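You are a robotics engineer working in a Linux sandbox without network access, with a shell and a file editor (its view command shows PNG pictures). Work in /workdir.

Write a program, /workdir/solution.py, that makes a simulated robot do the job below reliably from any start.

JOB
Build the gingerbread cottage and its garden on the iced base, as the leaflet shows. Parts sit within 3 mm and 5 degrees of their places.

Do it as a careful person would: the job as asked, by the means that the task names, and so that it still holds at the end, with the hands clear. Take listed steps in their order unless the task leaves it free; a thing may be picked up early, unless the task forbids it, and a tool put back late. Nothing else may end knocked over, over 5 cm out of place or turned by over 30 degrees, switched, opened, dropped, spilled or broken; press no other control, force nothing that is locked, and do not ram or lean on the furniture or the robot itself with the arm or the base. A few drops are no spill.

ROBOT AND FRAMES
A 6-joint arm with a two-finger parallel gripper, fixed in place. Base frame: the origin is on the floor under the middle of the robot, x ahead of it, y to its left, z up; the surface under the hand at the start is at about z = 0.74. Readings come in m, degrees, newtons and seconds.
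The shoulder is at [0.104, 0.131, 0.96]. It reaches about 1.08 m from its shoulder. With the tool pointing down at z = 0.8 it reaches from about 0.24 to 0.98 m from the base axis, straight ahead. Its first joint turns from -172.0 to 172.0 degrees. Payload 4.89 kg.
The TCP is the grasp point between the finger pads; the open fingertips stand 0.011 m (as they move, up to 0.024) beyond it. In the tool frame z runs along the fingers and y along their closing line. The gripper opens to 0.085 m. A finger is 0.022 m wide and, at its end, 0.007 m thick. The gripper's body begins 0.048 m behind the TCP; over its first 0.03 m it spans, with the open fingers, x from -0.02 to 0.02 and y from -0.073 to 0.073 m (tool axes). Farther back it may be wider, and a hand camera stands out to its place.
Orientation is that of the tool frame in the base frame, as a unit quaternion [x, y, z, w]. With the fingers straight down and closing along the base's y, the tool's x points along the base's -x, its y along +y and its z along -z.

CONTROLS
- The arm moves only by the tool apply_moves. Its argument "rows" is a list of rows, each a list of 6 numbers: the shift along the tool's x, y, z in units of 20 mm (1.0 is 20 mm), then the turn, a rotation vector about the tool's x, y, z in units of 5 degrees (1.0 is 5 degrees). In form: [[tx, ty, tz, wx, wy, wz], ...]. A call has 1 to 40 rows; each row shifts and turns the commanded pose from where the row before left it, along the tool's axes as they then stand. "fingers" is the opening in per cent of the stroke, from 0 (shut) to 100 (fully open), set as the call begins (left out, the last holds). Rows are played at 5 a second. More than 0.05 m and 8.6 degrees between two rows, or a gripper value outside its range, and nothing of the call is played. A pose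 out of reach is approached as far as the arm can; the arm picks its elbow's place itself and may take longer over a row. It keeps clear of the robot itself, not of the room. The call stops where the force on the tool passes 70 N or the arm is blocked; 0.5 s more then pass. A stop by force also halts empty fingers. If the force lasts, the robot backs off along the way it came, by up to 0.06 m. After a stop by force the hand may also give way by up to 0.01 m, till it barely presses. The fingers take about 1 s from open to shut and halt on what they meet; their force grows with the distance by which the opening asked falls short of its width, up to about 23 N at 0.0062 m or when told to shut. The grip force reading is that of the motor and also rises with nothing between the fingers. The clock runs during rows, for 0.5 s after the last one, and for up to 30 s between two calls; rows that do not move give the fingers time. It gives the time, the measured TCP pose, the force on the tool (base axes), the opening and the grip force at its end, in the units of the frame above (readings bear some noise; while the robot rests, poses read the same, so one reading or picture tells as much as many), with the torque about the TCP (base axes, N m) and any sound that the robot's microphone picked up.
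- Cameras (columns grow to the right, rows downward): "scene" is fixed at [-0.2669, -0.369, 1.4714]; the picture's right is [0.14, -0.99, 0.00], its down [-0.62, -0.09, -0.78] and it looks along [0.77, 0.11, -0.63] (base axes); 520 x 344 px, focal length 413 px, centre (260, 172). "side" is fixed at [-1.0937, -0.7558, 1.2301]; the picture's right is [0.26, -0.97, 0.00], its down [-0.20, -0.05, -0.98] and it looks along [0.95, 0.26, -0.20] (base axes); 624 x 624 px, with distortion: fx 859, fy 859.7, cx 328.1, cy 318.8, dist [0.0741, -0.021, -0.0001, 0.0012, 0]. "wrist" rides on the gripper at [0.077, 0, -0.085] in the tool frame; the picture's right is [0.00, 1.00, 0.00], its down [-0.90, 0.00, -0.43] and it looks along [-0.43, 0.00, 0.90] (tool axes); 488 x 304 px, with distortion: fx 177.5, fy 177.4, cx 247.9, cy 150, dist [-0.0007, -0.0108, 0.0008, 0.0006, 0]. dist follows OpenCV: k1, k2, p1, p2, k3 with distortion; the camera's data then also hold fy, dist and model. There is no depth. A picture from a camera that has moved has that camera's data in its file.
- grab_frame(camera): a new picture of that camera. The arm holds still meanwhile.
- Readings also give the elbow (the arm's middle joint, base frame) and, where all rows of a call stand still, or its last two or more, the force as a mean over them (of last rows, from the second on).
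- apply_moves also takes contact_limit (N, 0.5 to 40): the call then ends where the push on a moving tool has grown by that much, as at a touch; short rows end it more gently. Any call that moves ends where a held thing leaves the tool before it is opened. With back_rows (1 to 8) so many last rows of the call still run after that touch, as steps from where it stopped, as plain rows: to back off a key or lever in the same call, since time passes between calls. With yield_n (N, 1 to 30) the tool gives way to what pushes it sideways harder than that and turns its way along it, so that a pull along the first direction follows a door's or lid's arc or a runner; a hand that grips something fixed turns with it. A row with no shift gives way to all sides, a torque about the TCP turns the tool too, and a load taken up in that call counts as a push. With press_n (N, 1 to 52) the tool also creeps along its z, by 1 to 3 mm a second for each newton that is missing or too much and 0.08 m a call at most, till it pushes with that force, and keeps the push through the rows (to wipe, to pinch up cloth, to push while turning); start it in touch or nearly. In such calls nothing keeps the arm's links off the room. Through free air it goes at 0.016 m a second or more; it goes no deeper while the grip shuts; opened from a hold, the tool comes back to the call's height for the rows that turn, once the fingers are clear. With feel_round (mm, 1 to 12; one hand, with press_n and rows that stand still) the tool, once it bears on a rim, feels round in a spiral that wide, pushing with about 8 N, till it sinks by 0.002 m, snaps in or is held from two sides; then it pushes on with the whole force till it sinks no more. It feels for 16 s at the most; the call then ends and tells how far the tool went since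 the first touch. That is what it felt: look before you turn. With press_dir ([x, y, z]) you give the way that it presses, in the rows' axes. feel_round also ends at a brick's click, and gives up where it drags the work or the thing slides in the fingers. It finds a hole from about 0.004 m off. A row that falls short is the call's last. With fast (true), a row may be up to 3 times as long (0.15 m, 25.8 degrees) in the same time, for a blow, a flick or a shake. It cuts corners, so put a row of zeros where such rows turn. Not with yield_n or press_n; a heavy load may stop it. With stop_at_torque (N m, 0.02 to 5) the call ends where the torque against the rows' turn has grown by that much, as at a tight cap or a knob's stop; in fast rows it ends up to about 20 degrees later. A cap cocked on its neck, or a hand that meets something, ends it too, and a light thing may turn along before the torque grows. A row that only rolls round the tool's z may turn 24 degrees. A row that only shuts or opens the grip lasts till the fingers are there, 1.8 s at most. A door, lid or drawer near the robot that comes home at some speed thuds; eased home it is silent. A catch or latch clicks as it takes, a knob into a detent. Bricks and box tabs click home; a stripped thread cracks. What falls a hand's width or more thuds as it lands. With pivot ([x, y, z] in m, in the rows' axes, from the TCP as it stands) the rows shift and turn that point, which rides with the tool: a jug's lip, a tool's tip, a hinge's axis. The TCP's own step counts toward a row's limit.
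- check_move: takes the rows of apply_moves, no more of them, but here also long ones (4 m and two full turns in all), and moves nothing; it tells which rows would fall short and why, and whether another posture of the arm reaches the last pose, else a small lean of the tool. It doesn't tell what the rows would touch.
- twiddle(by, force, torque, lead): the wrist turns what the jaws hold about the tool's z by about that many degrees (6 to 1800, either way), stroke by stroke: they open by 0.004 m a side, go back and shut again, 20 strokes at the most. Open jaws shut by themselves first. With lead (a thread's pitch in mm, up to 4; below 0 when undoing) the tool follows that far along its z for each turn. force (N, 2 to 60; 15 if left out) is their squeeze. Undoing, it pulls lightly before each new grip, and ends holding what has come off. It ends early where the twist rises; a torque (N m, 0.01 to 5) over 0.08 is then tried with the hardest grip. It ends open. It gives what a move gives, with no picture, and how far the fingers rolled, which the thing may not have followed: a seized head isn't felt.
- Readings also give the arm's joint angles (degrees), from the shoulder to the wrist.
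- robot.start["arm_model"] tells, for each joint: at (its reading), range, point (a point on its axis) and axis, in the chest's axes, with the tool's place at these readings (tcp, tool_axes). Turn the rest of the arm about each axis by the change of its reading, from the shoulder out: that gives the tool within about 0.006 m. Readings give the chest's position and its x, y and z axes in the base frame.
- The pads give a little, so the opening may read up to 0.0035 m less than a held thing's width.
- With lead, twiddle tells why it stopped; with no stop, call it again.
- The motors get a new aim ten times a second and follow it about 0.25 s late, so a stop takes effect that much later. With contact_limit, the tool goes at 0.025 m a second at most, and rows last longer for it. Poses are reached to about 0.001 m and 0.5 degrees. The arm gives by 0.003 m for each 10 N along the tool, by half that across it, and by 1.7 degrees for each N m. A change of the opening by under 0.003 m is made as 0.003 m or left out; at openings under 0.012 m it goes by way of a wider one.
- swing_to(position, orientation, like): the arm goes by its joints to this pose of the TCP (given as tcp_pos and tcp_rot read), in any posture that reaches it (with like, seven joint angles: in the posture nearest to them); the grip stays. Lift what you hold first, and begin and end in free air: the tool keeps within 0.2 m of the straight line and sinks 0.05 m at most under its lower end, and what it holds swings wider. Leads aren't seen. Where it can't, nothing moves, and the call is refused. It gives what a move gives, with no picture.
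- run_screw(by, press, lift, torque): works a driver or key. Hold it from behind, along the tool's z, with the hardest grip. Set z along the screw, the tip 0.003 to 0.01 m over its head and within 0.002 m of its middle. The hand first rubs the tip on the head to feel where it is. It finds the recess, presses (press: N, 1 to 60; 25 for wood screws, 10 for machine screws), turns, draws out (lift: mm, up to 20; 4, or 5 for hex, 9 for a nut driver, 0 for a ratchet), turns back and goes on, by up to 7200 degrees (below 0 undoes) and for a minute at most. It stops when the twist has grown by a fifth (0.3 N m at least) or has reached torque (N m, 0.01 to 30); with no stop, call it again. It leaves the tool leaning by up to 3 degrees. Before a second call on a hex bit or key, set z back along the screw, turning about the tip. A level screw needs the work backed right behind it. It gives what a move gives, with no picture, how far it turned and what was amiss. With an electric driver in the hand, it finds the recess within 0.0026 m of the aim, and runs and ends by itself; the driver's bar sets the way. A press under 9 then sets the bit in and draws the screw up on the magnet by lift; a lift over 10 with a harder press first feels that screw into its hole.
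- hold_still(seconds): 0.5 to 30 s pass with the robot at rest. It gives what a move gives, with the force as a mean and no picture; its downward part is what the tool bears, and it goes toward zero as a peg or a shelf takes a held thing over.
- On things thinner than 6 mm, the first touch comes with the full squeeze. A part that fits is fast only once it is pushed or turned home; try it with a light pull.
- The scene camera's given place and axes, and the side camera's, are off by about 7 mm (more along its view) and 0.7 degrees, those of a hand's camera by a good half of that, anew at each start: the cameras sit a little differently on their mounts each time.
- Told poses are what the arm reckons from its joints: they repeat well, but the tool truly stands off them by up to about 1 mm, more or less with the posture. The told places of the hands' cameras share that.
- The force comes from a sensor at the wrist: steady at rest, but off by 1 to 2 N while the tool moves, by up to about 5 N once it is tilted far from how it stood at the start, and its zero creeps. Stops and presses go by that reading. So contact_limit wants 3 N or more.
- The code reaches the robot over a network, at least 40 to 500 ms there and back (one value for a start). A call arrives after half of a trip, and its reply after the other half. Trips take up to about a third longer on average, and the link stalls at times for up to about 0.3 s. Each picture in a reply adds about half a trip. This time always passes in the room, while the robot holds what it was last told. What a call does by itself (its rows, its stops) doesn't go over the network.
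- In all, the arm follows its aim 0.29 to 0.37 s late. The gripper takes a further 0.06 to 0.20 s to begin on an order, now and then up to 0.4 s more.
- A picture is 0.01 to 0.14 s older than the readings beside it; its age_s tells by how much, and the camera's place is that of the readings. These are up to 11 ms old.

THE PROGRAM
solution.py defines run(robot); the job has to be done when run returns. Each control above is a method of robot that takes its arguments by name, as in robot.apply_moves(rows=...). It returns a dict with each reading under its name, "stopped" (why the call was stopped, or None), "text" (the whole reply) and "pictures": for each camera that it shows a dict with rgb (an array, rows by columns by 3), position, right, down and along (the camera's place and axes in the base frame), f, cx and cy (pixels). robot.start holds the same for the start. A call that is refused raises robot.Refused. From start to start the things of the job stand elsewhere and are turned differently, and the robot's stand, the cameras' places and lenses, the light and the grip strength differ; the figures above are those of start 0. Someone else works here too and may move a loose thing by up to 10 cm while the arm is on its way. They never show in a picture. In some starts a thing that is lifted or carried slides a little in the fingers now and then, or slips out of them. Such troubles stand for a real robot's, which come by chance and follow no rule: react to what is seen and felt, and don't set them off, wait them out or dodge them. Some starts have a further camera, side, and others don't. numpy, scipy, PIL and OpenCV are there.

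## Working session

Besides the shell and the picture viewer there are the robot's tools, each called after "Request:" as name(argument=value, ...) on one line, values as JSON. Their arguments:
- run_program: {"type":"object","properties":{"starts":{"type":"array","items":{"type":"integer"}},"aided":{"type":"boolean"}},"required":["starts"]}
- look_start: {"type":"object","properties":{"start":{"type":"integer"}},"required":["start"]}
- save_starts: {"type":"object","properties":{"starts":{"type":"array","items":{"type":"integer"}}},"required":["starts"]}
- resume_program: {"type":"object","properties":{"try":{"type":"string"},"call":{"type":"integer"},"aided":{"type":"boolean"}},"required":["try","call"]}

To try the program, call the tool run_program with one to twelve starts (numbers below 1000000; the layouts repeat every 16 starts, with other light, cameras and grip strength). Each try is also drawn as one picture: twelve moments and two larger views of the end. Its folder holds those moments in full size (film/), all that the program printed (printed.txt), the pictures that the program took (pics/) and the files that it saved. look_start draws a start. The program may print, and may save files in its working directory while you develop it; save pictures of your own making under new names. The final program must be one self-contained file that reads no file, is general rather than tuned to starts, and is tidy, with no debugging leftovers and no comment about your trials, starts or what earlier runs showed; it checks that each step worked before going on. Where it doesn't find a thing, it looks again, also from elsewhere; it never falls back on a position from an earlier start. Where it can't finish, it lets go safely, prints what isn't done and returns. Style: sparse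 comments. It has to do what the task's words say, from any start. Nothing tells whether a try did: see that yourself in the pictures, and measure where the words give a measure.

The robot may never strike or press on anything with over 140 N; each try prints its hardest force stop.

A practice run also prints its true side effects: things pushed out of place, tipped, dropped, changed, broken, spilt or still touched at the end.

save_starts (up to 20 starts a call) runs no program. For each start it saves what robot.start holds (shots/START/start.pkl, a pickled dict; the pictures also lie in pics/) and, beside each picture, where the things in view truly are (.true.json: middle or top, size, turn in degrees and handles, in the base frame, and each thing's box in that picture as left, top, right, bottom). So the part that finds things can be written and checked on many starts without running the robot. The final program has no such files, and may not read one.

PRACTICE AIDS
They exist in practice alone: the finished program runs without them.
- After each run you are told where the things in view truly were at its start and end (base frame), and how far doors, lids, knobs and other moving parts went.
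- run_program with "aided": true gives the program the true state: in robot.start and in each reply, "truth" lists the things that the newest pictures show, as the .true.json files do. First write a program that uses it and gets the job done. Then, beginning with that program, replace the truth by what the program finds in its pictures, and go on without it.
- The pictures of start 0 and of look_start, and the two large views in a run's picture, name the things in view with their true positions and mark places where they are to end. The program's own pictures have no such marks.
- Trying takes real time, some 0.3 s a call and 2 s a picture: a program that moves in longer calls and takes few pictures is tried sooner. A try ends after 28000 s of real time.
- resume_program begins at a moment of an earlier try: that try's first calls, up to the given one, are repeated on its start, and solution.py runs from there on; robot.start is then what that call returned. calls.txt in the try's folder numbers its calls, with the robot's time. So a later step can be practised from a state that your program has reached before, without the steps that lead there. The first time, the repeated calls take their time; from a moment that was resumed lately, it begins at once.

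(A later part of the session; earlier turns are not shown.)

```bash
cd /workdir; cat > tmp/key.sh <<'EOF'
#!/bin/bash
# key.sh RUN : troubles only
for d in /workdir/runs/$1*; do echo "## $(basename $d)"; grep -E '^[a-zA-Z]|!!' $d/printed.txt | cut -c1-150 | uniq -c | head -${2:-14}; done
EOF
chmod +x tmp/key.sh; tmp/key.sh 029 8; echo; grep -v "^$" runs/029_start1/printed.txt | sed -n '/== confirm left roof/,$p' | cut -c1-170 | head -60
```

```text
## 029_start0
      4 left roof: it did not come to lie on the gables
      1 Stopped: the left roof could not be put in its place. Not done: left roof, right roof, candy stick, notched tree, pointed tree, lollipop
      1 END t=269 cpu 15 views 35 not done: ['left roof', 'right roof', 'candy stick', 'notched tree', 'pointed tree', 'lollipop']
## 029_start1
      1 right roof: it was not found
      1 left roof: no viewpoint is free
      1   !! t=373.1 ['out of reach, approached as far as the arm can: row 4 (row 4: joint 3 at its end (1 is at the shoulder); short by 0.006 m and 0.0 degre
      1   !! t=374.5 ['out of reach, approached as far as the arm can: row 3 (row 3: joint 3 at its end (1 is at the shoulder); short by 0.005 m and 0.0 degre
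      1 left roof: no viewpoint is free
      1   !! t=377.5 ['out of reach, approached as far as the arm can: row 3 (row 3: joint 3 at its end (1 is at the shoulder); short by 0.005 m and 0.0 degre
      1   !! t=378.9 ['out of reach, approached as far as the arm can: row 3 (row 3: joint 3 at its end (1 is at the shoulder); short by 0.005 m and 0.0 degre
      1 left roof: no viewpoint is free
## 029_start2
      1   !! t=181.3 ['stopped in row 12: the held thing left the tool; the commanded pose is now the measured one']
      1 door gable: it slipped out of the fingers
      3 door gable: it was not found
      1 door gable: the fingers did not close on it
      1 door gable: the hand has no room to take it
      1 Stopped: the door gable could not be put in its place. Not done: door gable, left roof, right roof, candy stick, notched tree, pointed tree, lollipop
      1 END t=1490 cpu 282 views 280 not done: ['door gable', 'left roof', 'right roof', 'candy stick', 'notched tree', 'pointed tree', 'lollipop']
## 029_start4
      4 left roof: it did not come to lie on the gables
      1 Stopped: the left roof could not be put in its place. Not done: left roof, right roof, candy stick, notched tree, pointed tree, lollipop
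      1 END t=351 cpu 20 views 40 not done: ['left roof', 'right roof', 'candy stick', 'notched tree', 'pointed tree', 'lollipop']
## 029_start5
      1   !! t=49.6 ['stopped in row 23: the held thing left the tool; the commanded pose is now the measured one']
      1 right wall: it slipped out of the fingers
      4 right wall: the hand has no room to take it
      1 Stopped: the right wall could not be put in its place. Not done: right wall, left wall, window gable, door gable, left roof, right roof, candy stick, 
      1 END t=134 cpu 11 views 22 not done: ['right wall', 'left wall', 'window gable', 'door gable', 'left roof', 'right roof', 'candy stick', 'notched tree'
## 029_start6
      1   !! t=147.2 ['stopped in row 11: the held thing left the tool; the commanded pose is now the measured one']
      1 window gable: it slipped out of the fingers
      2 window gable: it was not found
      3 window gable: the hand has no room to take it
      1 Stopped: the window gable could not be put in its place. Not done: window gable, door gable, left roof, right roof, candy stick, notched tree, pointed
      1 END t=1049 cpu 188 views 183 not done: ['window gable', 'door gable', 'left roof', 'right roof', 'candy stick', 'notched tree', 'pointed tree', 'lolli

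== confirm left roof t=242 cpu 13 call 120
  fit#31 ROOF v[31] 0.84 by [0.0, 0.3, 0.6] [0.2, 2.2, -0.1] at [-56.5, 4.8, 107.4] [0.4, -42.6, 0.2]
== hunt right roof t=248 cpu 14 call 122
  fit#32 ROOF v[33, 34] 0.95 by [0.1, 0.8, 0.3] [-0.2, 1.2, 0.3] at [238.1, 35.6, 0.8] [0.9, 1.1, -98.0]
== fetch right roof t=260 cpu 17 call 129
  fit#33 ROOF v[35] 1.00 by [-0.5, 0.0, 0.0] [-0.1, -1.1, -0.1] at [238.2, 36.1, 0.8] [-0.2, 0.3, -98.1]
  feel left 0.00 [-0.1  0.2  0.2]  [ 0.4 -1.3  0.1] w 38.9 g 0.1
  grasped w 18.3 g 9.5 held [0.1, -0.1, 31.7] [179.9, 0.3, -0.1]
== put right roof t=275 cpu 17 call 136
  T v36 true-est [ 9.7 -0.1  8.6] tilt 45
  fit#34 ROOF v[36] 0.49 by [-0.1, 0.2, 0.1] [0.4, 0.1, -0.9] at [14.4, 5.4, 127.3] [64.2, 1.2, 167.5]
  fit#35 BASE_TOP v[36] 0.00 by [0.0, 0.0, 0.0] [0.0, 0.0, 0.0] at [0.0, 0.0, 0.0] [0.0, 0.0, 0.0]
  feel left 1.86 [ 0.8  0.5 -1.8] stop [ 0.1 -1.2  0.7] w 18.3 g 10.0
== confirm right roof t=287 cpu 17 call 142
  fit#36 ROOF v[37] 0.79 by [0.6, 0.7, -0.3] [0.0, -0.9, 0.4] at [-3.9, 4.8, 106.4] [-70.3, 0.1, -165.6]
== hunt right roof t=293 cpu 18 call 144
right roof: it was not found
  feel left 0.00 [-0.1 -0.1  0.4]  [ 0.3 -0.5  0.1] w 82.9 g 0.0
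  feel left 0.00 [0.4 0.1 1.3]  [-0.3 -0.1 -0.1] w 82.9 g 0.2
== confirm left roof t=369 cpu 19 call 186
left roof: no viewpoint is free
  !! t=373.1 ['out of reach, approached as far as the arm can: row 4 (row 4: joint 3 at its end (1 is at the shoulder); short by 0.006 m and 0.0 degrees)']
  feel left 0.00 [ 2.4  0.8 26.8]  [ 0.4  0.2 -1.5] w 82.9 g 0.1
  !! t=374.5 ['out of reach, approached as far as the arm can: row 3 (row 3: joint 3 at its end (1 is at the shoulder); short by 0.005 m and 0.0 degrees)']
  feel left 0.00 [ 4.3  1.8 68.3]  [ 0.9 -0.7  0. ] w 82.9 g 0.1
== confirm left roof t=374 cpu 20 call 189
left roof: no viewpoint is free
  !! t=377.5 ['out of reach, approached as far as the arm can: row 3 (row 3: joint 3 at its end (1 is at the shoulder); short by 0.005 m and 0.0 degrees)']
  feel left 0.00 [  6.    2.4 100.2]  [ 0.5  0.1 -1.1] w 82.9 g 0.0
  !! t=378.9 ['out of reach, approached as far as the arm can: row 3 (row 3: joint 3 at its end (1 is at the shoulder); short by 0.005 m and 0.0 degrees)']
  feel left 0.00 [  8.5   3.2 141.9]  [ 0.2  0.2 -0.7] w 82.9 g 0.1
== confirm left roof t=379 cpu 21 call 192
left roof: no viewpoint is free
  !! t=382.3 ['out of reach, approached as far as the arm can: row 3 (row 3: joint 3 at its end (1 is at the shoulder); short by 0.005 m and 0.0 degrees)']
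  feel left 0.00 [  9.6   3.3 173.2]  [ 0.4 -0.6 -0.2] w 82.9 g 0.1
  !! t=383.7 ['out of reach, approached as far as the arm can: row 3 (row 3: joint 3 at its end (1 is at the shoulder); short by 0.005 m and 0.0 degrees)']
  feel left 0.00 [ 11.9   4.5 215.1]  [ 0.2 -1.   0. ] w 82.9 g 0.1
== confirm left roof t=384 cpu 22 call 195
left roof: no viewpoint is free
  !! t=386.9 ['out of reach, approached as far as the arm can: row 3 (row 3: joint 3 at its end (1 is at the shoulder); short by 0.005 m and 0.0 degrees)']
  feel left 0.00 [ 14.5   4.7 247. ]  [-0.1 -0.4  0.9] w 82.9 g 0.1
  !! t=388.3 ['out of reach, approached as far as the arm can: row 3 (row 3: joint 3 at its end (1 is at the shoulder); short by 0.006 m and 0.0 degrees)']
  feel left 0.00 [ 16.7   5.7 288.5]  [ 0.5 -0.7  0.3] w 82.9 g 0.1
== confirm left roof t=388 cpu 22 call 198
left roof: no viewpoint is free
  !! t=391.6 ['out of reach, approached as far as the arm can: row 3 (row 3: joint 3 at its end (1 is at the shoulder); short by 0.005 m and 0.0 degrees)']
  feel left 0.00 [ 18.4   7.  321. ]  [ 0.  -1.2  0. ] w 82.9 g 0.0
  !! t=393.0 ['out of reach, approached as far as the arm can: row 3 (row 3: joint 3 at its end (1 is at the shoulder); short by 0.006 m and 0.0 degrees)']
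  feel left 0.00 [ 21.1   7.7 362.9]  [ 0.8 -0.3 -0.6] w 82.9 g 0.1
== confirm left roof t=393 cpu 23 call 201
left roof: no viewpoint is free
  !! t=396.3 ['out of reach, approached as far as the arm can: row 3 (row 3: joint 3 at its end (1 is at the shoulder); short by 0.005 m and 0.0 degrees)']
  feel left 0.00 [ 23.2   8.6 395. ]  [ 0.4 -0.3 -0.2] w 82.9 g 0.1
  !! t=397.7 ['out of reach, approached as far as the arm can: row 3 (row 3: joint 3 at its end (1 is at the shoulder); short by 0.006 m and 0.0 degrees)']
  feel left 0.00 [ 26.1   9.3 436.8]  [ 0.8 -1.1 -0.2] w 82.9 g 0.1
== confirm left roof t=398 cpu 24 call 204
left roof: no viewpoint is free
  !! t=400.9 ['out of reach, approached as far as the arm can: row 3 (row 3: joint 3 at its end (1 is at the shoulder); short by 0.005 m and 0.0 degrees)']
  feel left 0.00 [ 27.7  10.4 468.7]  [ 0.7 -0.2 -0.9] w 82.9 g 0.1
  !! t=402.3 ['out of reach, approached as far as the arm can: row 3 (row 3: joint 3 at its end (1 is at the shoulder); short by 0.006 m and 0.0 degrees)']
```

```bash
cd /workdir && grep -v "^$" runs/029_start0/printed.txt | sed -n '/== hunt left roof/,$p' | cut -c1-170 | head -12;  grep -v "^$" runs/029_start4/printed.txt | sed -n '/== hunt left roof/,$p' | cut -c1-170 | head -36; for s in 2 5 6; do grep -B9 -m1 "slipped" runs/029_start$s/printed.txt | cut -c1-170; done
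```

```text
== hunt left roof t=195 cpu 10 call 99
  fit#27 ROOF v[27, 28] 0.91 by [0.4, 0.7, 0.9] [0.1, 0.8, -0.6] at [239.9, -92.1, 0.9] [0.7, 0.5, -89.9]
== fetch left roof t=206 cpu 13 call 106
  fit#28 ROOF v[29] 0.99 by [-0.7, -0.3, -0.4] [0.0, -0.6, -0.0] at [239.6, -91.4, 0.5] [0.3, 0.1, -90.0]
  feel left 0.00 [-0.  -0.2 -0.3]  [ 0.  -0.5  0.3] w 38.8 g 0.0
  grasped w 18.4 g 9.8 held [0.0, 0.2, 32.3] [179.7, -0.0, -0.3]
== put left roof t=221 cpu 13 call 113
  T v30 true-est [-6.6 -0.3  6.1] tilt 42
  fit#29 ROOF v[30] 0.41 by [-0.1, 0.0, 0.1] [0.1, -0.3, -0.3] at [-70.6, 4.8, 123.3] [0.3, -41.0, -0.4]
  fit#30 BASE_TOP v[30] 0.94 by [0.3, -0.1, 0.3] [0.0, 0.0, -0.0] at [0.3, -0.1, 0.3] [0.0, 0.0, -0.0]
  feel left 0.00 [-0.4  0.2 -0.6]  [0.2 1.1 2.9] w 18.1 g 9.8
left roof: it did not come to lie on the gables
== hunt left roof t=213 cpu 10 call 105
  fit#27 ROOF v[27, 28] 0.90 by [0.5, 0.8, 0.2] [-0.0, 1.1, -1.1] at [240.3, -90.2, 1.0] [0.8, 0.9, -89.9]
== fetch left roof t=226 cpu 13 call 112
  fit#28 ROOF v[29] 1.00 by [-0.8, 0.0, -0.3] [-0.0, -0.9, -0.0] at [240.3, -89.4, 0.7] [0.1, 0.2, -90.0]
  feel left 0.00 [0.3 0.1 0.1]  [ 0.2  0.  -0.1] w 39.2 g 0.0
  grasped w 18.0 g 15.5 held [-0.5, 0.1, 31.8] [179.7, -0.0, 0.3]
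== put left roof t=241 cpu 13 call 119
  T v30 true-est [-7.9 -0.7  9.6] tilt 45
  fit#29 ROOF v[30] 0.52 by [-0.6, 0.2, 0.0] [0.3, -0.6, -0.2] at [-72.8, 6.4, 126.0] [0.5, -39.5, -0.0]
  fit#30 BASE_TOP v[30] 0.96 by [-0.2, 0.0, 0.0] [0.0, 0.0, 0.0] at [-0.2, 0.0, 0.0] [0.0, 0.0, 0.0]
  feel left 0.00 [ 0.6 -0.2 -0.5]  [1.3 1.8 0.6] w 18.0 g 15.4
left roof: it did not come to lie on the gables
  feel left 0.00 [ 0.2 -0.1  0.1]  [ 0.3  1.1 -1. ] w 18.0 g 15.2
== put left roof t=258 cpu 14 call 125
  T v31 true-est [-12.1  -0.7  13.9] tilt 48
  fit#31 ROOF v[31] 0.57 by [-0.1, 0.1, 0.2] [0.2, 0.2, -0.7] at [-73.7, 5.6, 131.3] [0.5, -43.3, -0.6]
  fit#32 BASE_TOP v[31] 0.97 by [0.1, -0.1, 0.2] [0.0, 0.0, -0.0] at [0.1, -0.1, 0.2] [0.0, 0.0, -0.0]
  feel left 1.43 [ 0.6 -1.1 -1.4] stop [0.2 1.6 0.4] w 18.0 g 14.8
== confirm left roof t=267 cpu 14 call 131
  fit#33 ROOF v[32] 0.64 by [0.2, 0.2, 0.4] [1.9, 1.5, 0.3] at [-56.0, 6.2, 106.9] [1.6, -43.5, 0.7]
== hunt left roof t=274 cpu 14 call 133
  fit#34 ROOF v[34, 35] 0.96 by [0.6, 0.6, -0.7] [0.1, 2.6, 0.3] at [240.1, 10.0, 0.7] [2.1, 1.9, -90.0]
== fetch left roof t=286 cpu 18 call 140
  fit#35 ROOF v[36] 0.68 by [0.7, -0.2, 0.0] [0.0, -0.0, -0.1] at [239.9, 9.3, 0.7] [2.1, 1.9, -90.1]
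  feel left 0.00 [0.3 0.3 0.5]  [-0.6  0.  -0.1] w 39.2 g 0.1
  grasped w 18.4 g 12.9 held [-0.2, -0.4, 32.0] [180.0, -0.3, 0.3]
== put left roof t=301 cpu 18 call 147
  T v37 true-est [-10.3  -0.2   8.6] tilt 47
  fit#36 ROOF v[37] 0.62 by [0.1, 0.2, -0.3] [0.4, -0.5, -0.6] at [-69.7, 5.9, 130.7] [0.4, -45.5, -0.2]
  fit#37 BASE_TOP v[37] 0.93 by [-0.2, -0.1, 0.0] [0.0, 0.0, -0.0] at [-0.2, -0.1, 0.0] [0.0, 0.0, -0.0]
  landed off 4.63 mm 0.36 deg
  feel left 22.91 [ -0.7  -0.3 -22.9] stop [2.  2.7 2.6] w 18.4 g 13.0
left roof: it did not come to lie on the gables
  feel left 0.00 [-0.9 -0.4  1.1]  [-0.2  1.1 -1.5] w 18.4 g 13.2
== put left roof t=317 cpu 19 call 153
  T v38 true-est [-14.9  -0.8   9. ] tilt 45
  fit#21 GABLE v[21] 0.73 by [-0.4, 0.5, -0.1] [0.0, 0.3, -0.3] at [-29.7, 45.6, 17.7] [0.2, 0.2, -0.4]
== confirm door gable t=161 cpu 8 call 79
  fit#22 GABLE v[22] 0.73 by [0.2, 0.3, -0.0] [0.3, -0.0, 0.1] at [-299.8, 40.3, -0.0] [0.3, -0.0, 0.1]
== fetch door gable t=166 cpu 8 call 81
  fit#23 GABLE v[22, 23] 0.78 by [-0.2, 0.3, -0.3] [-0.0, 0.0, -0.1] at [-300.0, 40.7, -0.4] [0.2, -0.0, -0.1]
  feel left 0.00 [-0.4  0.5 -0.7]  [-0.3 -0.5 -0.7] w 24.0 g 0.1
  grasped w 6.4 g 26.3 held [0.6, -0.6, 102.8] [-179.9, 0.4, 0.1]
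== put door gable t=178 cpu 8 call 88
  !! t=181.3 ['stopped in row 12: the held thing left the tool; the commanded pose is now the measured one']
door gable: it slipped out of the fingers
  mount [-5.1, 3.2, 0.4] [0.4, -0.1, 0.1] board [562.0, -422.8, 749.9] [-0.0, -0.0, -135.3] tint [1.01 1.   0.99]
== confirm right wall t=28 cpu 6 call 14
  fit#7 WALL v[10] 0.81 by [0.4, -0.4, -0.3] [-0.5, 0.0, -0.1] at [-300.6, -30.4, -0.4] [0.9, 0.0, -0.1]
== fetch right wall t=32 cpu 6 call 16
  fit#8 WALL v[10, 11] 0.72 by [0.1, -0.2, -0.2] [-0.2, -0.0, -0.0] at [-300.5, -30.6, -0.6] [0.7, -0.0, -0.1]
  feel left 0.00 [-0.1 -0.1  0.4]  [0.1 0.2 0.3] w 24.1 g 0.1
  grasped w 6.5 g 38.0 held [0.1, -0.5, 65.5] [-179.5, -0.6, 0.0]
== put right wall t=44 cpu 6 call 23
  !! t=49.6 ['stopped in row 23: the held thing left the tool; the commanded pose is now the measured one']
right wall: it slipped out of the fingers
  fit#16 WALL v[17] 0.80 by [-1.7, -0.1, -1.7] [0.6, 0.3, -0.6] at [-72.3, 5.1, 6.4] [0.7, -0.3, -90.5]
== confirm window gable t=127 cpu 8 call 61
  fit#17 GABLE v[18] 0.74 by [-0.2, 0.0, -0.1] [-0.0, -0.0, 0.2] at [-300.2, 110.0, -0.1] [-0.0, -0.0, 0.2]
== fetch window gable t=132 cpu 8 call 63
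  fit#18 GABLE v[18, 19] 0.77 by [0.1, -0.0, 0.0] [-0.0, 0.0, -0.1] at [-300.1, 110.0, -0.1] [-0.1, 0.0, 0.1]
  feel left 0.00 [-0.5  0.2  0.1]  [ 0.  -0.1  0.6] w 24.2 g 0.0
  grasped w 6.6 g 5.3 held [0.3, -0.7, 102.1] [-179.8, 0.2, -0.2]
== put window gable t=144 cpu 8 call 70
  !! t=147.2 ['stopped in row 11: the held thing left the tool; the commanded pose is now the measured one']
window gable: it slipped out of the fingers
```

```bash
cd /workdir && wc -l src/*.py && cat src/10_geometry.py && cat src/20_vision.py
```

```text
  256 src/10_geometry.py
  319 src/20_vision.py
  149 src/30_arm.py
  226 src/40_bench.py
  533 src/50_parts.py
   97 src/dbg.py
 1580 total
"""Builds the gingerbread cottage and its garden. Lengths are in mm, angles in degrees.

The board frame has its origin on the board under the middle of the iced base, x toward the
garden, y toward the back of the cottage and z up.
"""
import itertools

import cv2
import numpy as np
from scipy.optimize import least_squares
from scipy.spatial.transform import Rotation

UP = np.array([0.0, 0.0, 1.0])


class Trouble(Exception):
    """A step did not work."""


class Slipped(Trouble):
    """The held part has left the fingers."""


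# ---------------------------------------------------------------- poses

def frame(shift=(0, 0, 0), turn=(0, 0, 0)):
    pose = np.eye(4)
    pose[:3, :3] = cv2.Rodrigues(np.radians(np.asarray(turn, float)))[0]
    pose[:3, 3] = shift
    return pose


def yawed(shift, yaw):
    return frame(shift, (0, 0, yaw))


def from_axes(origin, x, z):
    z = unit(z)
    y = unit(np.cross(z, x))
    pose = frame(origin)
    pose[:3, :3] = np.column_stack([np.cross(y, z), y, z])
    return pose


def inv(pose):
    back = np.eye(4)
    back[:3, :3] = pose[:3, :3].T
    back[:3, 3] = -pose[:3, :3].T @ pose[:3, 3]
    return back


def carry(pose, points):
    return np.asarray(points, float) @ pose[:3, :3].T + pose[:3, 3]


def turn_of(pose):
    return Rotation.from_matrix(pose[:3, :3]).as_rotvec(degrees=True)


def raised(pose, height):
    return frame(UP * height) @ pose


def unit(v):
    v = np.asarray(v, float)
    return v / np.maximum(np.linalg.norm(v, axis=-1, keepdims=True), 1e-9)


def gap(a, b):
    """Distance and angle between two poses."""
    return np.linalg.norm(a[:3, 3] - b[:3, 3]), np.linalg.norm(turn_of(inv(a) @ b))


def angle(a, b):
    return np.degrees(np.arccos(np.clip(unit(a) @ unit(b), -1, 1)))


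def span(reach, step):
    count = int(round(reach / step))
    return np.arange(-count, count + 1) * step


# ---------------------------------------------------------------- shapes

def line(a, b, spacing=2.0, inset=1.0):
    """Rows of point and tangent along a straight edge."""
    a, b = np.asarray(a, float), np.asarray(b, float)
    length = np.linalg.norm(b - a)
    if length < 3 * inset:
        return np.zeros((0, 6))
    at = np.linspace(inset, length - inset, max(2, int(length / spacing)))
    way = (b - a) / length
    return np.column_stack([a + at[:, None] * way, np.tile(way, (len(at), 1))])


def ring(centre, axis, radius, count):
    basis = from_axes(centre, np.roll(axis, 1) + (0.3, 0.5, 0.1), axis)[:3, :3]
    turn = np.linspace(0, 2 * np.pi, count, endpoint=False)
    out = np.column_stack([np.cos(turn), np.sin(turn), 0 * turn]) @ basis.T
    return np.column_stack([centre + radius * out, np.cross(basis[:, 2], out)])


class Prism:
    """An outline in x and z, drawn out along y."""
    GRAIN = 0.25

    def __init__(self, outline, half):
        self.outline, self.half = np.array(outline, float), half
        low, high = self.outline.min(0), self.outline.max(0)
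        self.low, self.high = np.array([low[0], -half, low[1]]), np.array([high[0], half, high[1]])
        self.middle = (self.low + self.high) / 2
        self.corner = low - 2
        filled = np.zeros(((high - low + 4) / self.GRAIN).astype(int)[::-1] + 1, np.uint8)
        cv2.fillPoly(filled, [np.round((self.outline - self.corner) / self.GRAIN).astype(np.int32)], 1)
        self.inside = cv2.erode(filled, np.ones((3, 3), np.uint8)) > 0
        self.outside = cv2.distanceTransform(1 - filled, cv2.DIST_L2, 5) * self.GRAIN
        rims = []
        for before, here, after in zip(np.roll(self.outline, 1, 0), self.outline, np.roll(self.outline, -1, 0)):
            rims += [line((here[0], y, here[1]), (after[0], y, after[1])) for y in (-half, half)]
            if unit(here - before) @ unit(after - here) < 0.6:
                rims.append(line((here[0], -half, here[1]), (here[0], half, here[1]), min(2.0, half / 5)))
        self.rims = np.vstack(rims)

    def edges(self, eye):
        return self.rims[~self.hides(self.rims[:, :3], eye)]

    def face(self, spacing):
        """Evenly spread points of the middle plane."""
        xs, zs = (self.middle[k] + span(self.high[k] - self.middle[k] - spacing / 2, spacing) for k in (0, 2))
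        points = np.array([(x, 0, z) for x in xs for z in zs])
        return points[self.inside[self.cell(points)]]

    def cell(self, points):
        index = np.round((points[..., ::2] - self.corner) / self.GRAIN).astype(int)
        index = np.clip(index, 0, np.array(self.inside.shape[::-1]) - 1)
        return index[..., 1], index[..., 0]

    def hides(self, points, eye):
        ray = eye - points
        ray = np.where(abs(ray) < 1e-6, 1e-6, ray)
        ends = np.stack([(self.low + 0.02 - points) / ray, (self.high - 0.02 - points) / ray])
        enter, leave = np.maximum(ends.min(0).max(1), 0), np.minimum(ends.max(0).min(1), 1)
        at = enter[:, None] + (leave - enter)[:, None] * np.linspace(0, 1, 40)
        samples = points[:, None] + at[..., None] * ray[:, None]
        return (leave > enter) & self.inside[self.cell(samples)].any(1)

    def distance(self, points):
        near = np.clip(points, self.low, self.high)
        return np.hypot(np.linalg.norm(points - near, axis=-1), self.outside[self.cell(near)])


def box(half_x, half_y, bottom, top):
    return Prism([(-half_x, bottom), (half_x, bottom), (half_x, top), (-half_x, top)], half_y)


def biscuit(right_half):
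    return Prism(right_half + [(-x, z) for x, z in right_half[::-1] if x], 3.5)


class Round:
    """Balls (centre, radius) and rods (end, end, radius); their edges depend on the view."""

    def __init__(self, balls=(), rods=()):
        self.balls = [(np.array(c, float), r) for c, r in balls]
        self.rods = [(np.array(a, float), np.array(b, float), r) for a, b, r in rods]

    def edges(self, eye):
        rims = []
        for centre, radius in self.balls:
            sine = radius / np.linalg.norm(eye - centre)
            way = unit(eye - centre)
            rims.append(ring(centre + way * radius * sine, way, radius * np.sqrt(1 - sine ** 2), 48))
        for a, b, radius in self.rods:
            way = unit(b - a)
            out = eye - a - way * ((eye - a) @ way)
            sine = radius / max(np.linalg.norm(out), radius)
            side = np.cross(way, unit(out)) * np.sqrt(1 - sine ** 2)
            for sign in (-1, 1):
                offset = radius * (unit(out) * sine + sign * side)
                rims.append(line(a + offset, b + offset))
            rims += [ring(end, way, radius, 20) for end in (a, b)]
        rims = np.vstack(rims)
        return rims[~self.hides(rims[:, :3], eye)]

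    def distance(self, points):
        apart = [np.linalg.norm(points - centre, axis=-1) - radius for centre, radius in self.balls]
        for a, b, radius in self.rods:
            way, length = unit(b - a), np.linalg.norm(b - a)
            along = (points - a) @ way
            across = np.linalg.norm(points - a - along[..., None] * way, axis=-1)
            apart.append(np.maximum(across - radius, abs(along - length / 2) - length / 2))
        return np.min(apart, axis=0)

    def hides(self, points, eye):
        samples = points[:, None] + unit(eye - points)[:, None] * np.arange(0.5, 90, 1.5)[:, None]
        return (self.distance(samples) < -0.2).any(1)


class Group:
    """A shape with attachments that hide things and take up room, but show no edges."""

    def __init__(self, main, *others):
        self.main, self.all = main, (main, *others)

    def edges(self, eye):
        rims = self.main.edges(eye)
        return rims[~self.hides(rims[:, :3], eye)]

    def hides(self, points, eye):
        return np.any([shape.hides(points, eye) for shape in self.all], axis=0)

    def distance(self, points):
        return np.min([shape.distance(points) for shape in self.all], axis=0)


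class Icing:
    """The edges of the base's white top; the white lies to the left of each tangent."""
    bright_left = True

    def __init__(self):
        rims = [line((-105, -95, ICING), (105, -95, ICING), 5), line((125, -75, ICING), (125, 75, ICING), 5),
                line((105, 95, ICING), (-105, 95, ICING), 5), line((-125, 75, ICING), (-125, -75, ICING), 5)]
        for cut in CUTS:
            cut = np.column_stack([cut, np.full(len(cut), ICING)])
            rims += [line(a, b, 3, 2) for a, b in zip(cut, np.roll(cut, -1, 0))]
        self.rims = np.vstack(rims + [ring(np.array([*HOLE, ICING]), -UP, 3.4, 12)])

    def edges(self, eye):
        return self.rims


TABLE = 740.0
BOARD_THICKNESS = 10.0
ICING = 18.0
SLOT_FLOOR = 8.0
HOUSE = np.array([-30.0, 5.0])
TREE = np.array([78.0, -35.0])
HOLE = np.array([82.0, 52.0])
CROSS_ARM = np.array([(-4.2, 4.2), (-4.2, 18.7), (4.2, 18.7)])
CUTS = [HOUSE + (x, 0) + np.array([(-4.2, -58.7), (-4.2, 58.7), (4.2, 58.7), (4.2, -58.7)]) for x in (-42, 42)]
CUTS.append(TREE + np.vstack([CROSS_ARM @ yawed((0, 0, 0), 90 * k)[:2, :2] for k in range(4)]))

BASE_TOP = Icing()
WALL = biscuit([(58, 0), (58, 66), (46.2, 66), (44.2, 64), (44.2, 36), (35.8, 36), (35.8, 64), (33.8, 66)])
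GABLE = biscuit([(37.8, 0), (37.8, 28), (46.2, 28), (46.2, 0), (60, 0), (60, 52), (70.5, 62.5), (63.5, 69.5),
                 (56, 62), (0, 118)])
TREE_SIDE = [(18, 0), (18, 12), (32, 12), (20, 38), (27, 38), (14.5, 60), (20, 60)]
NOTCHED_TREE = biscuit(TREE_SIDE + [(11.5, 82), (6.2, 82), (4.2, 80), (4.2, 40)])
POINTED_TREE = biscuit([(4.2, 42), (4.2, 0)] + TREE_SIDE + [(0, 104)])
GUMDROP = np.array([0.0, 0.0, 17.0])
ROOF = Group(box(38, 62, 0, 6), Round(balls=[(GUMDROP, 9)], rods=[((0, 0, 6), GUMDROP, 9)]))
STICK = Round(rods=[((0, -60, 0), (0, 60, 0), 6)])
BALL = Round(balls=[((0, 0, 0), 14.4)])
TIP = np.array([0.0, 0.0, -66.0])
LOLLIPOP = Round(balls=[((0, 0, 0), 14.4), (TIP + 1.2 * UP, 1.2)], rods=[((0, 0, -14), (0, 0, -61), 2.5)])
NIB = Group(Round(balls=[(2.5 * UP, 2.5)]), Round(rods=[(2.5 * UP, 60 * UP, 2.6)]))


# ---------------------------------------------------------------- the hand

def fingertip(opening):
    """How far the fingertips stand beyond the TCP."""
    return np.sqrt(57.5 ** 2 - (opening / 2 - 5.7) ** 2) - 33.0


def finger_hulls(opening):
    """Corner points of the fingers' convex pieces, in the tool frame."""
    tip, inner = fingertip(opening), opening / 2
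    pieces = [[(11, inner, tip), (11, inner + 8, tip), (11, inner, tip - 38), (11, inner + 16, tip - 30)],
              [(14, inner + 1, tip - 38), (14, inner + 16, tip - 28), (14, inner + 33, tip - 48),
               (14, inner + 1, tip - 50)],
              [(20, inner + 3, tip - 48), (20, inner + 32, tip - 48), (20, 72, -70), (20, 7, -75)]]
    hulls = [np.array([(sx * x, side * y, z) for x, y, z in piece for sx in (-1, 1)])
             for piece in pieces for side in (-1, 1)]
    return hulls + [np.array(list(itertools.product((-20, 20), (-30, 30), (-48, -75))))]


# ---------------------------------------------------------------- pictures

class View:
    """A picture with its camera; mount corrects the camera's told pose and tint its colours."""

    def __init__(self, picture, mount=np.eye(4), tool=None, opening=None, tint=1.0):
        axes = Rotation.from_matrix(np.column_stack([picture[k] for k in ('right', 'down', 'along')]))
        self.told = frame(np.array(picture['position']) * 1000, axes.as_rotvec(degrees=True))
        self.pose, self.tool = self.told @ mount, tool
        self.focal = np.array([picture['f'], picture.get('fy', picture['f'])])
        self.centre = np.array([picture['cx'], picture['cy']]) - 0.5
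        self.dist = np.array(picture.get('dist', np.zeros(5)), float)
        self.rgb = (picture['rgb'] * tint).astype(np.float32)
        soft = cv2.GaussianBlur(self.rgb, (0, 0), 0.5)
        self.level = cv2.GaussianBlur(self.rgb.mean(2), (0, 0), 2.5) + 25
        self.slopes = [cv2.Scharr(soft, cv2.CV_32F, *way) / 32 for way in ((1, 0), (0, 1))]
        self.free = np.zeros(self.rgb.shape[:2], np.uint8)
        self.free[3:-3, 3:-3] = 1
        if tool is not None:
            for hull in finger_hulls(opening):
                pixels = np.round(self.project(carry(tool, hull))).astype(np.int32)
                cv2.fillConvexPoly(self.free, cv2.convexHull(pixels), 0)
            self.free = cv2.erode(self.free, np.ones((5, 5), np.uint8))

    @property
    def eye(self):
        return self.pose[:3, 3]

    def project(self, points, pose=None):
        local = carry(inv(self.pose if pose is None else pose), points)
        depth = np.maximum(local[..., 2], 1.0)
        x, y = local[..., 0] / depth, local[..., 1] / depth
        k1, k2, p1, p2, k3 = self.dist
        r2 = np.minimum(x * x + y * y, 3.6)
        radial = 1 + r2 * (k1 + r2 * (k2 + r2 * k3))
        bent = np.stack([x * radial + 2 * p1 * x * y + p2 * (r2 + 2 * x * x),
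                         y * radial + p1 * (r2 + 2 * y * y) + 2 * p2 * x * y], -1)
        return np.clip(bent * self.focal + self.centre, -5000, 5000)

    def ray(self, pixel):
        matrix = np.array([[self.focal[0], 0, self.centre[0]], [0, self.focal[1], self.centre[1]], [0, 0, 1]])
        x, y = cv2.undistortPoints(np.array([[pixel]], float), matrix, self.dist)[0, 0]
        return unit(self.pose[:3, :3] @ (x, y, 1))

    def at_height(self, pixel, height):
        ray = self.ray(pixel)
        return self.eye + ray * (height - self.eye[2]) / min(ray[2], -0.05)

    @staticmethod
    def sample(image, pixels, how=cv2.INTER_LINEAR):
        grid = pixels.reshape(-1, pixels.shape[-2], 2).astype(np.float32)
        return cv2.remap(image, grid, None, how).reshape(pixels.shape[:-1] + image.shape[2:])

    def shows(self, pixels):
        return self.sample(self.free, pixels, cv2.INTER_NEAREST) > 0

    def colours(self, points):
        """Colours at these points, and where they are in plain view."""
        pixels = self.project(points)
        return self.sample(self.rgb, pixels), self.shows(pixels)

    def contrast(self, pixels, normals, signed=False, how=cv2.INTER_LINEAR):
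        """Colour change across an edge; signed, it counts only a rise of brightness."""
        change = sum(self.sample(self.slopes[k], pixels, how) * normals[..., k, None] for k in (0, 1))
        return np.maximum(change[..., 1], 0) if signed else np.sqrt((change ** 2).mean(-1))

    def visible_edges(self, shape, pose, others):
        rims = shape.edges(carry(inv(pose), self.eye))
        points = carry(pose, rims[:, :3])
        if not len(points):
            return rims
        keep = self.shows(self.project(points))
        for other, where in others:
            back = inv(where)
            keep &= ~other.hides(carry(back, points), carry(back, self.eye))
        return rims[keep]

    def outline(self, points, tangents):
        """Pixels of edge points and the normals there, to the left of the tangents."""
        pixels = self.project(points)
        way = unit(self.project(points + 0.1 * tangents) - pixels)
        return pixels, way[..., ::-1] * (1, -1)

    def match(self, shape, pose, others, reach):
        """Model points, with the nearest clear edge in the picture for each."""
        rims = self.visible_edges(shape, pose, others)
        if not len(rims):
            return np.zeros((0, 3)), np.zeros((0, 2)), np.zeros((0, 2)), np.zeros(0)
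        pixels, normals = self.outline(carry(pose, rims[:, :3]), rims[:, 3:] @ pose[:3, :3].T)
        offsets = span(reach + 0.25, 0.25)
        profile = self.contrast(pixels[:, None] + offsets[:, None] * normals[:, None], normals[:, None],
                                getattr(shape, 'bright_left', False), cv2.INTER_CUBIC)
        left, middle, right = profile[:, :-2], profile[:, 1:-1], profile[:, 2:]
        peaks = middle * (middle > left) * (middle >= right)
        best = (peaks * np.exp(-(offsets[1:-1] / reach) ** 2)).argmax(1)
        left, middle, right, peak = (a[np.arange(len(best)), best] for a in (left, middle, right, peaks))
        offset = offsets[1 + best] + 0.125 * (right - left) / np.maximum(2 * middle - left - right, 1e-3) * (peak > 0)
        strength = peak / self.sample(self.level, pixels)
        return rims[:, :3], pixels + offset[:, None] * normals, normals, np.clip((strength - 0.015) / 0.06, 0, 1)


def search(views, shape, poses, others=()):
    """The one of these poses whose edges lie best on the pictures' edges."""
    poses = np.array(poses)
    middle = poses[len(poses) // 2]
    score = np.zeros(len(poses))
    for view in views:
        rims = view.visible_edges(shape, middle, others)
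        rims = rims[::max(1, len(rims) // 200)]
        for first in range(0, len(poses) if len(rims) else 0, 2000):
            turns = poses[first:first + 2000, :3, :3].transpose(0, 2, 1)
            points = rims[:, :3] @ turns + poses[first:first + 2000, None, :3, 3]
            pixels, normals = view.outline(points, rims[:, 3:] @ turns)
            strength = view.contrast(pixels, normals, getattr(shape, 'bright_left', False))
            strength = strength / (view.sample(view.level, pixels) + 1) * view.shows(pixels)
            score[first:first + 2000] += (strength / (strength + 0.06)).sum(1)
    return poses[score.argmax()]


def around(pose, **spans):
    """Poses near this one; x, y, z shift along its axes and rx, ry, rz turn about them."""
    steps = [span(*spans[key]) if key in spans else [0.0] for key in ('x', 'y', 'z', 'rx', 'ry', 'rz')]
    steps = np.array(list(itertools.product(*steps)))
    moves = np.tile(np.eye(4), (len(steps), 1, 1))
    moves[:, :3, 3] = steps[:, :3]
    moves[:, :3, :3] = Rotation.from_rotvec(steps[:, 3:], degrees=True).as_matrix()
    return pose @ moves


def refine(views, shape, pose, doubt, others=(), reaches=(3, 2, 1.5, 1.5)):
    """Fits the pose to the edges. Gives the pose and the share of edges that it explains."""
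    doubt = np.array(doubt, float)
    free = doubt > 0
    values = np.zeros(free.sum())

    def moved(values):
        step = np.zeros(6)
        step[free] = values
        return pose @ frame(step[:3], step[3:])

    for reach in reaches:
        matches = [view.match(shape, moved(values), others, reach) for view in views]
        weight = np.concatenate([m[3] for m in matches])
        if weight.sum() < 8:
            return pose, 0.0

        def misses(values):
            now = moved(values)
            return np.concatenate([((view.project(carry(now, points)) - found) * normals).sum(1)
                                   for view, (points, found, normals, _) in zip(views, matches)])

        for _ in range(4):
            miss = misses(values)
            slope = np.column_stack([(misses(values + step) - miss) / 0.01 for step in 0.01 * np.eye(len(values))])
            trust = weight / (1 + (miss / (0.25 * reach)) ** 2) ** 2
            normal = slope.T @ (slope * trust[:, None]) + np.diag(doubt[free] ** -2)
            values = values - np.linalg.solve(normal, slope.T @ (trust * miss) + values * doubt[free] ** -2)
    return moved(values), float(np.mean((weight > 0.2) & (abs(misses(values)) < 0.8)))


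def spot_base(view, height, centre, reach, grain):
    """Matches the base's pattern in the picture as seen from above. Gives a score and the board's pose."""
    grid = np.stack(np.meshgrid(span(reach, grain), span(reach, grain)), -1) + centre
    colours, seen = view.colours(np.dstack([grid, np.full(grid.shape[:2], height + ICING)]))
    if seen.sum() < 100:
        return -1.0, None
    white = np.log(colours.min(2) + 20)
    white[~seen] = np.median(white[seen])
    pattern = np.full((341, 341), -0.5, np.float32)
    cv2.rectangle(pattern, (170 - 105, 170 - 75), (170 + 105, 170 + 75), 0.0, 40)
    cv2.rectangle(pattern, (170 - 105, 170 - 75), (170 + 105, 170 + 75), 0.0, -1)
    cv2.fillPoly(pattern, [np.round(cut + 170).astype(np.int32) for cut in CUTS], -1.2)
    pattern = cv2.GaussianBlur(pattern, (0, 0), grain / 2)
    used = np.zeros_like(pattern)
    used[170 - 110:170 + 111, 170 - 140:170 + 141] = 1
    steps = span(180, grain)
    local = np.stack(np.meshgrid(steps, steps), -1)
    best = (-1.0, None)
    for yaw in range(0, 360, 3):
        pixels = local @ yawed((0, 0, 0), yaw)[:2, :2] + 170
        scores = cv2.matchTemplate(white, View.sample(pattern, pixels), cv2.TM_CCOEFF_NORMED,
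                                   mask=View.sample(used, pixels, cv2.INTER_NEAREST))
        scores[~(abs(scores) <= 1)] = -1
        row, column = np.unravel_index(scores.argmax(), scores.shape)
        if scores[row, column] > best[0]:
            place = grid[row + len(steps) // 2, column + len(steps) // 2]
            best = (float(scores[row, column]), yawed((*place, height), yaw))
    return best


def is_red(rgb):
    red, green, blue = np.moveaxis(rgb + 4, -1, 0)
    return (red > 1.9 * green) & (blue > 0.72 * green) & (red > 60)


def is_orange(rgb):
    red, green, blue = np.moveaxis(rgb + 4, -1, 0)
    return (blue < 0.3 * red) & (green > 0.36 * red) & (green < 0.8 * red) & (red > 0.55 * np.percentile(red, 70))


def is_brown(rgb):
    red, green, blue = np.moveaxis(rgb + 4, -1, 0)
    return (green > 0.36 * red) & (green < 0.7 * red) & (blue < 0.8 * green) & (blue < 0.5 * red)


def is_green(rgb):
    red, green, blue = np.moveaxis(rgb + 4, -1, 0)
    return (green > 1.25 * red) & (green > 1.4 * blue)


def patch(view, test, known):
    """A picture that is 1 where the colour shows, -1 where it doesn't, and 0 on the fingers and known parts."""
    mask = cv2.morphologyEx(test(view.rgb).astype(np.uint8), cv2.MORPH_CLOSE, np.ones((3, 3), np.uint8))
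    covered = 1 - view.free
    for shape, pose in known:
        rims = shape.edges(carry(inv(pose), view.eye))
        if len(rims):
            pixels = np.round(view.project(carry(pose, rims[:, :3]))).astype(np.int32)
            cv2.fillConvexPoly(covered, cv2.convexHull(pixels), 1)
    return (2 * mask.astype(np.float32) - 1) * (1 - cv2.dilate(covered, np.ones((5, 5), np.uint8)))


def best_covers(views, patches, shape, point):
    """Poses near the point in which a biscuit covers the most of its colour, by a narrowing random search."""
    random = np.random.default_rng(0)
    face = shape.face(6.0) - shape.middle

    def moves(count, shift, turn):
        poses = np.tile(np.eye(4), (count, 1, 1))
        poses[:, :3, 3] = random.normal(0, shift, (count, 3))
        poses[:, :3, :3] = Rotation.from_rotvec(random.normal(0, turn, (count, 3)), degrees=True).as_matrix()
        return poses

    def rate(poses, blur):
        points = face[::1 + int(blur)] @ poses[..., :3, :3].swapaxes(-1, -2) + poses[..., None, :3, 3]
        score = 0
        for view, mask in zip(views, patches):
            facing = abs((unit(view.eye - poses[..., :3, 3]) * poses[..., :3, 1]).sum(-1)) + 0.1
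            score = score + facing * view.sample(cv2.GaussianBlur(mask, (0, 0), blur), view.project(points)).mean(-1)
        return score

    rests = np.array([yawed(point, yaw) @ frame(turn=(lean, 0, 0)) for yaw in range(0, 180, 5) for lean in (-90, 0, 90)])
    poses = np.vstack([rests @ moves(len(rests), 12, 10) for _ in range(30)])
    poses = poses[np.argsort(-rate(poses, 3))[:24]]
    for size in (10, 8, 6, 5, 4, 3, 2, 2, 1, 1):
        trials = np.concatenate([poses[:, None], poses[:, None] @ moves(60, 0.6 * size, size)], 1)
        scores = rate(trials, 0.3 * size + 0.4)
        poses = trials[np.arange(len(poses)), scores.argmax(1)]
    return poses[np.argsort(-scores.max(1))[:6]] @ frame(-shape.middle)


def whitest(views, poses):
    """The one of these poses of the lollipop whose stick is most white beside its surroundings."""
    along = np.arange(-62, -18, 2.0)[:, None]
    score = np.zeros(len(poses))
    for view in views:
        middle = poses[:, None, :3, 3] + along * poses[:, None, :3, 2]
        aside = 5.5 * unit(np.cross(poses[:, None, :3, 2], middle - view.eye))
        (on, seen), (left, _), (right, _) = (view.colours(middle + k * aside) for k in (0, -1, 1))
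        lead = np.log((on.min(2) + 20) / (np.maximum(left.min(2), right.min(2)) + 20))
        score += (np.clip(lead, -0.1, 0.2) * seen).sum(1)
    return poses[score.argmax()]


def blobs(view, test, height, radius):
    """Places at this height of round patches of a colour that are about this large."""
    mask = cv2.morphologyEx(test(view.rgb).astype(np.uint8), cv2.MORPH_CLOSE, np.ones((3, 3), np.uint8))
    found = []
    for contour in cv2.findContours(mask, cv2.RETR_EXTERNAL, cv2.CHAIN_APPROX_NONE)[0]:
        pixel, sides, _ = cv2.minAreaRect(contour)
        point = view.at_height(pixel, height)
        across = 2 * radius * view.focal[0] / carry(inv(view.pose), point)[2]
        if 0.45 * across < min(sides) + 1 < 1.5 * across and max(sides) < 2.5 * across:
            found.append(point)
    return found


def crossing(eyes, points):
    """The point nearest to the lines from these eyes through these points."""
    across = [np.eye(3) - np.outer(unit(point - eye), unit(point - eye)) for eye, point in zip(eyes, points)]
    return np.linalg.solve(sum(across), sum(matrix @ eye for matrix, eye in zip(across, eyes)))


def calibrate(views, boards, start):
    """The camera's mount and the board's pose that explain all views; boards holds each view's own fit."""
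    matches = [view.match(BASE_TOP, board, (), 2) for view, board in zip(views, boards)]

    def unpack(values):
        return frame(values[:3], values[3:6]), start @ yawed(values[6:9], values[9])

    def misses(values):
        mount, board = unpack(values)
        return np.concatenate([((view.project(carry(board, points), view.told @ mount) - found) * normals).sum(1)
                               * weight for view, (points, found, normals, weight) in zip(views, matches)])

    rough = least_squares(misses, np.zeros(10), loss='soft_l1', f_scale=0.5)
    fine = least_squares(misses, rough.x, loss='cauchy', f_scale=0.3)
    return (*unpack(fine.x), float(np.median(abs(fine.fun))))
```

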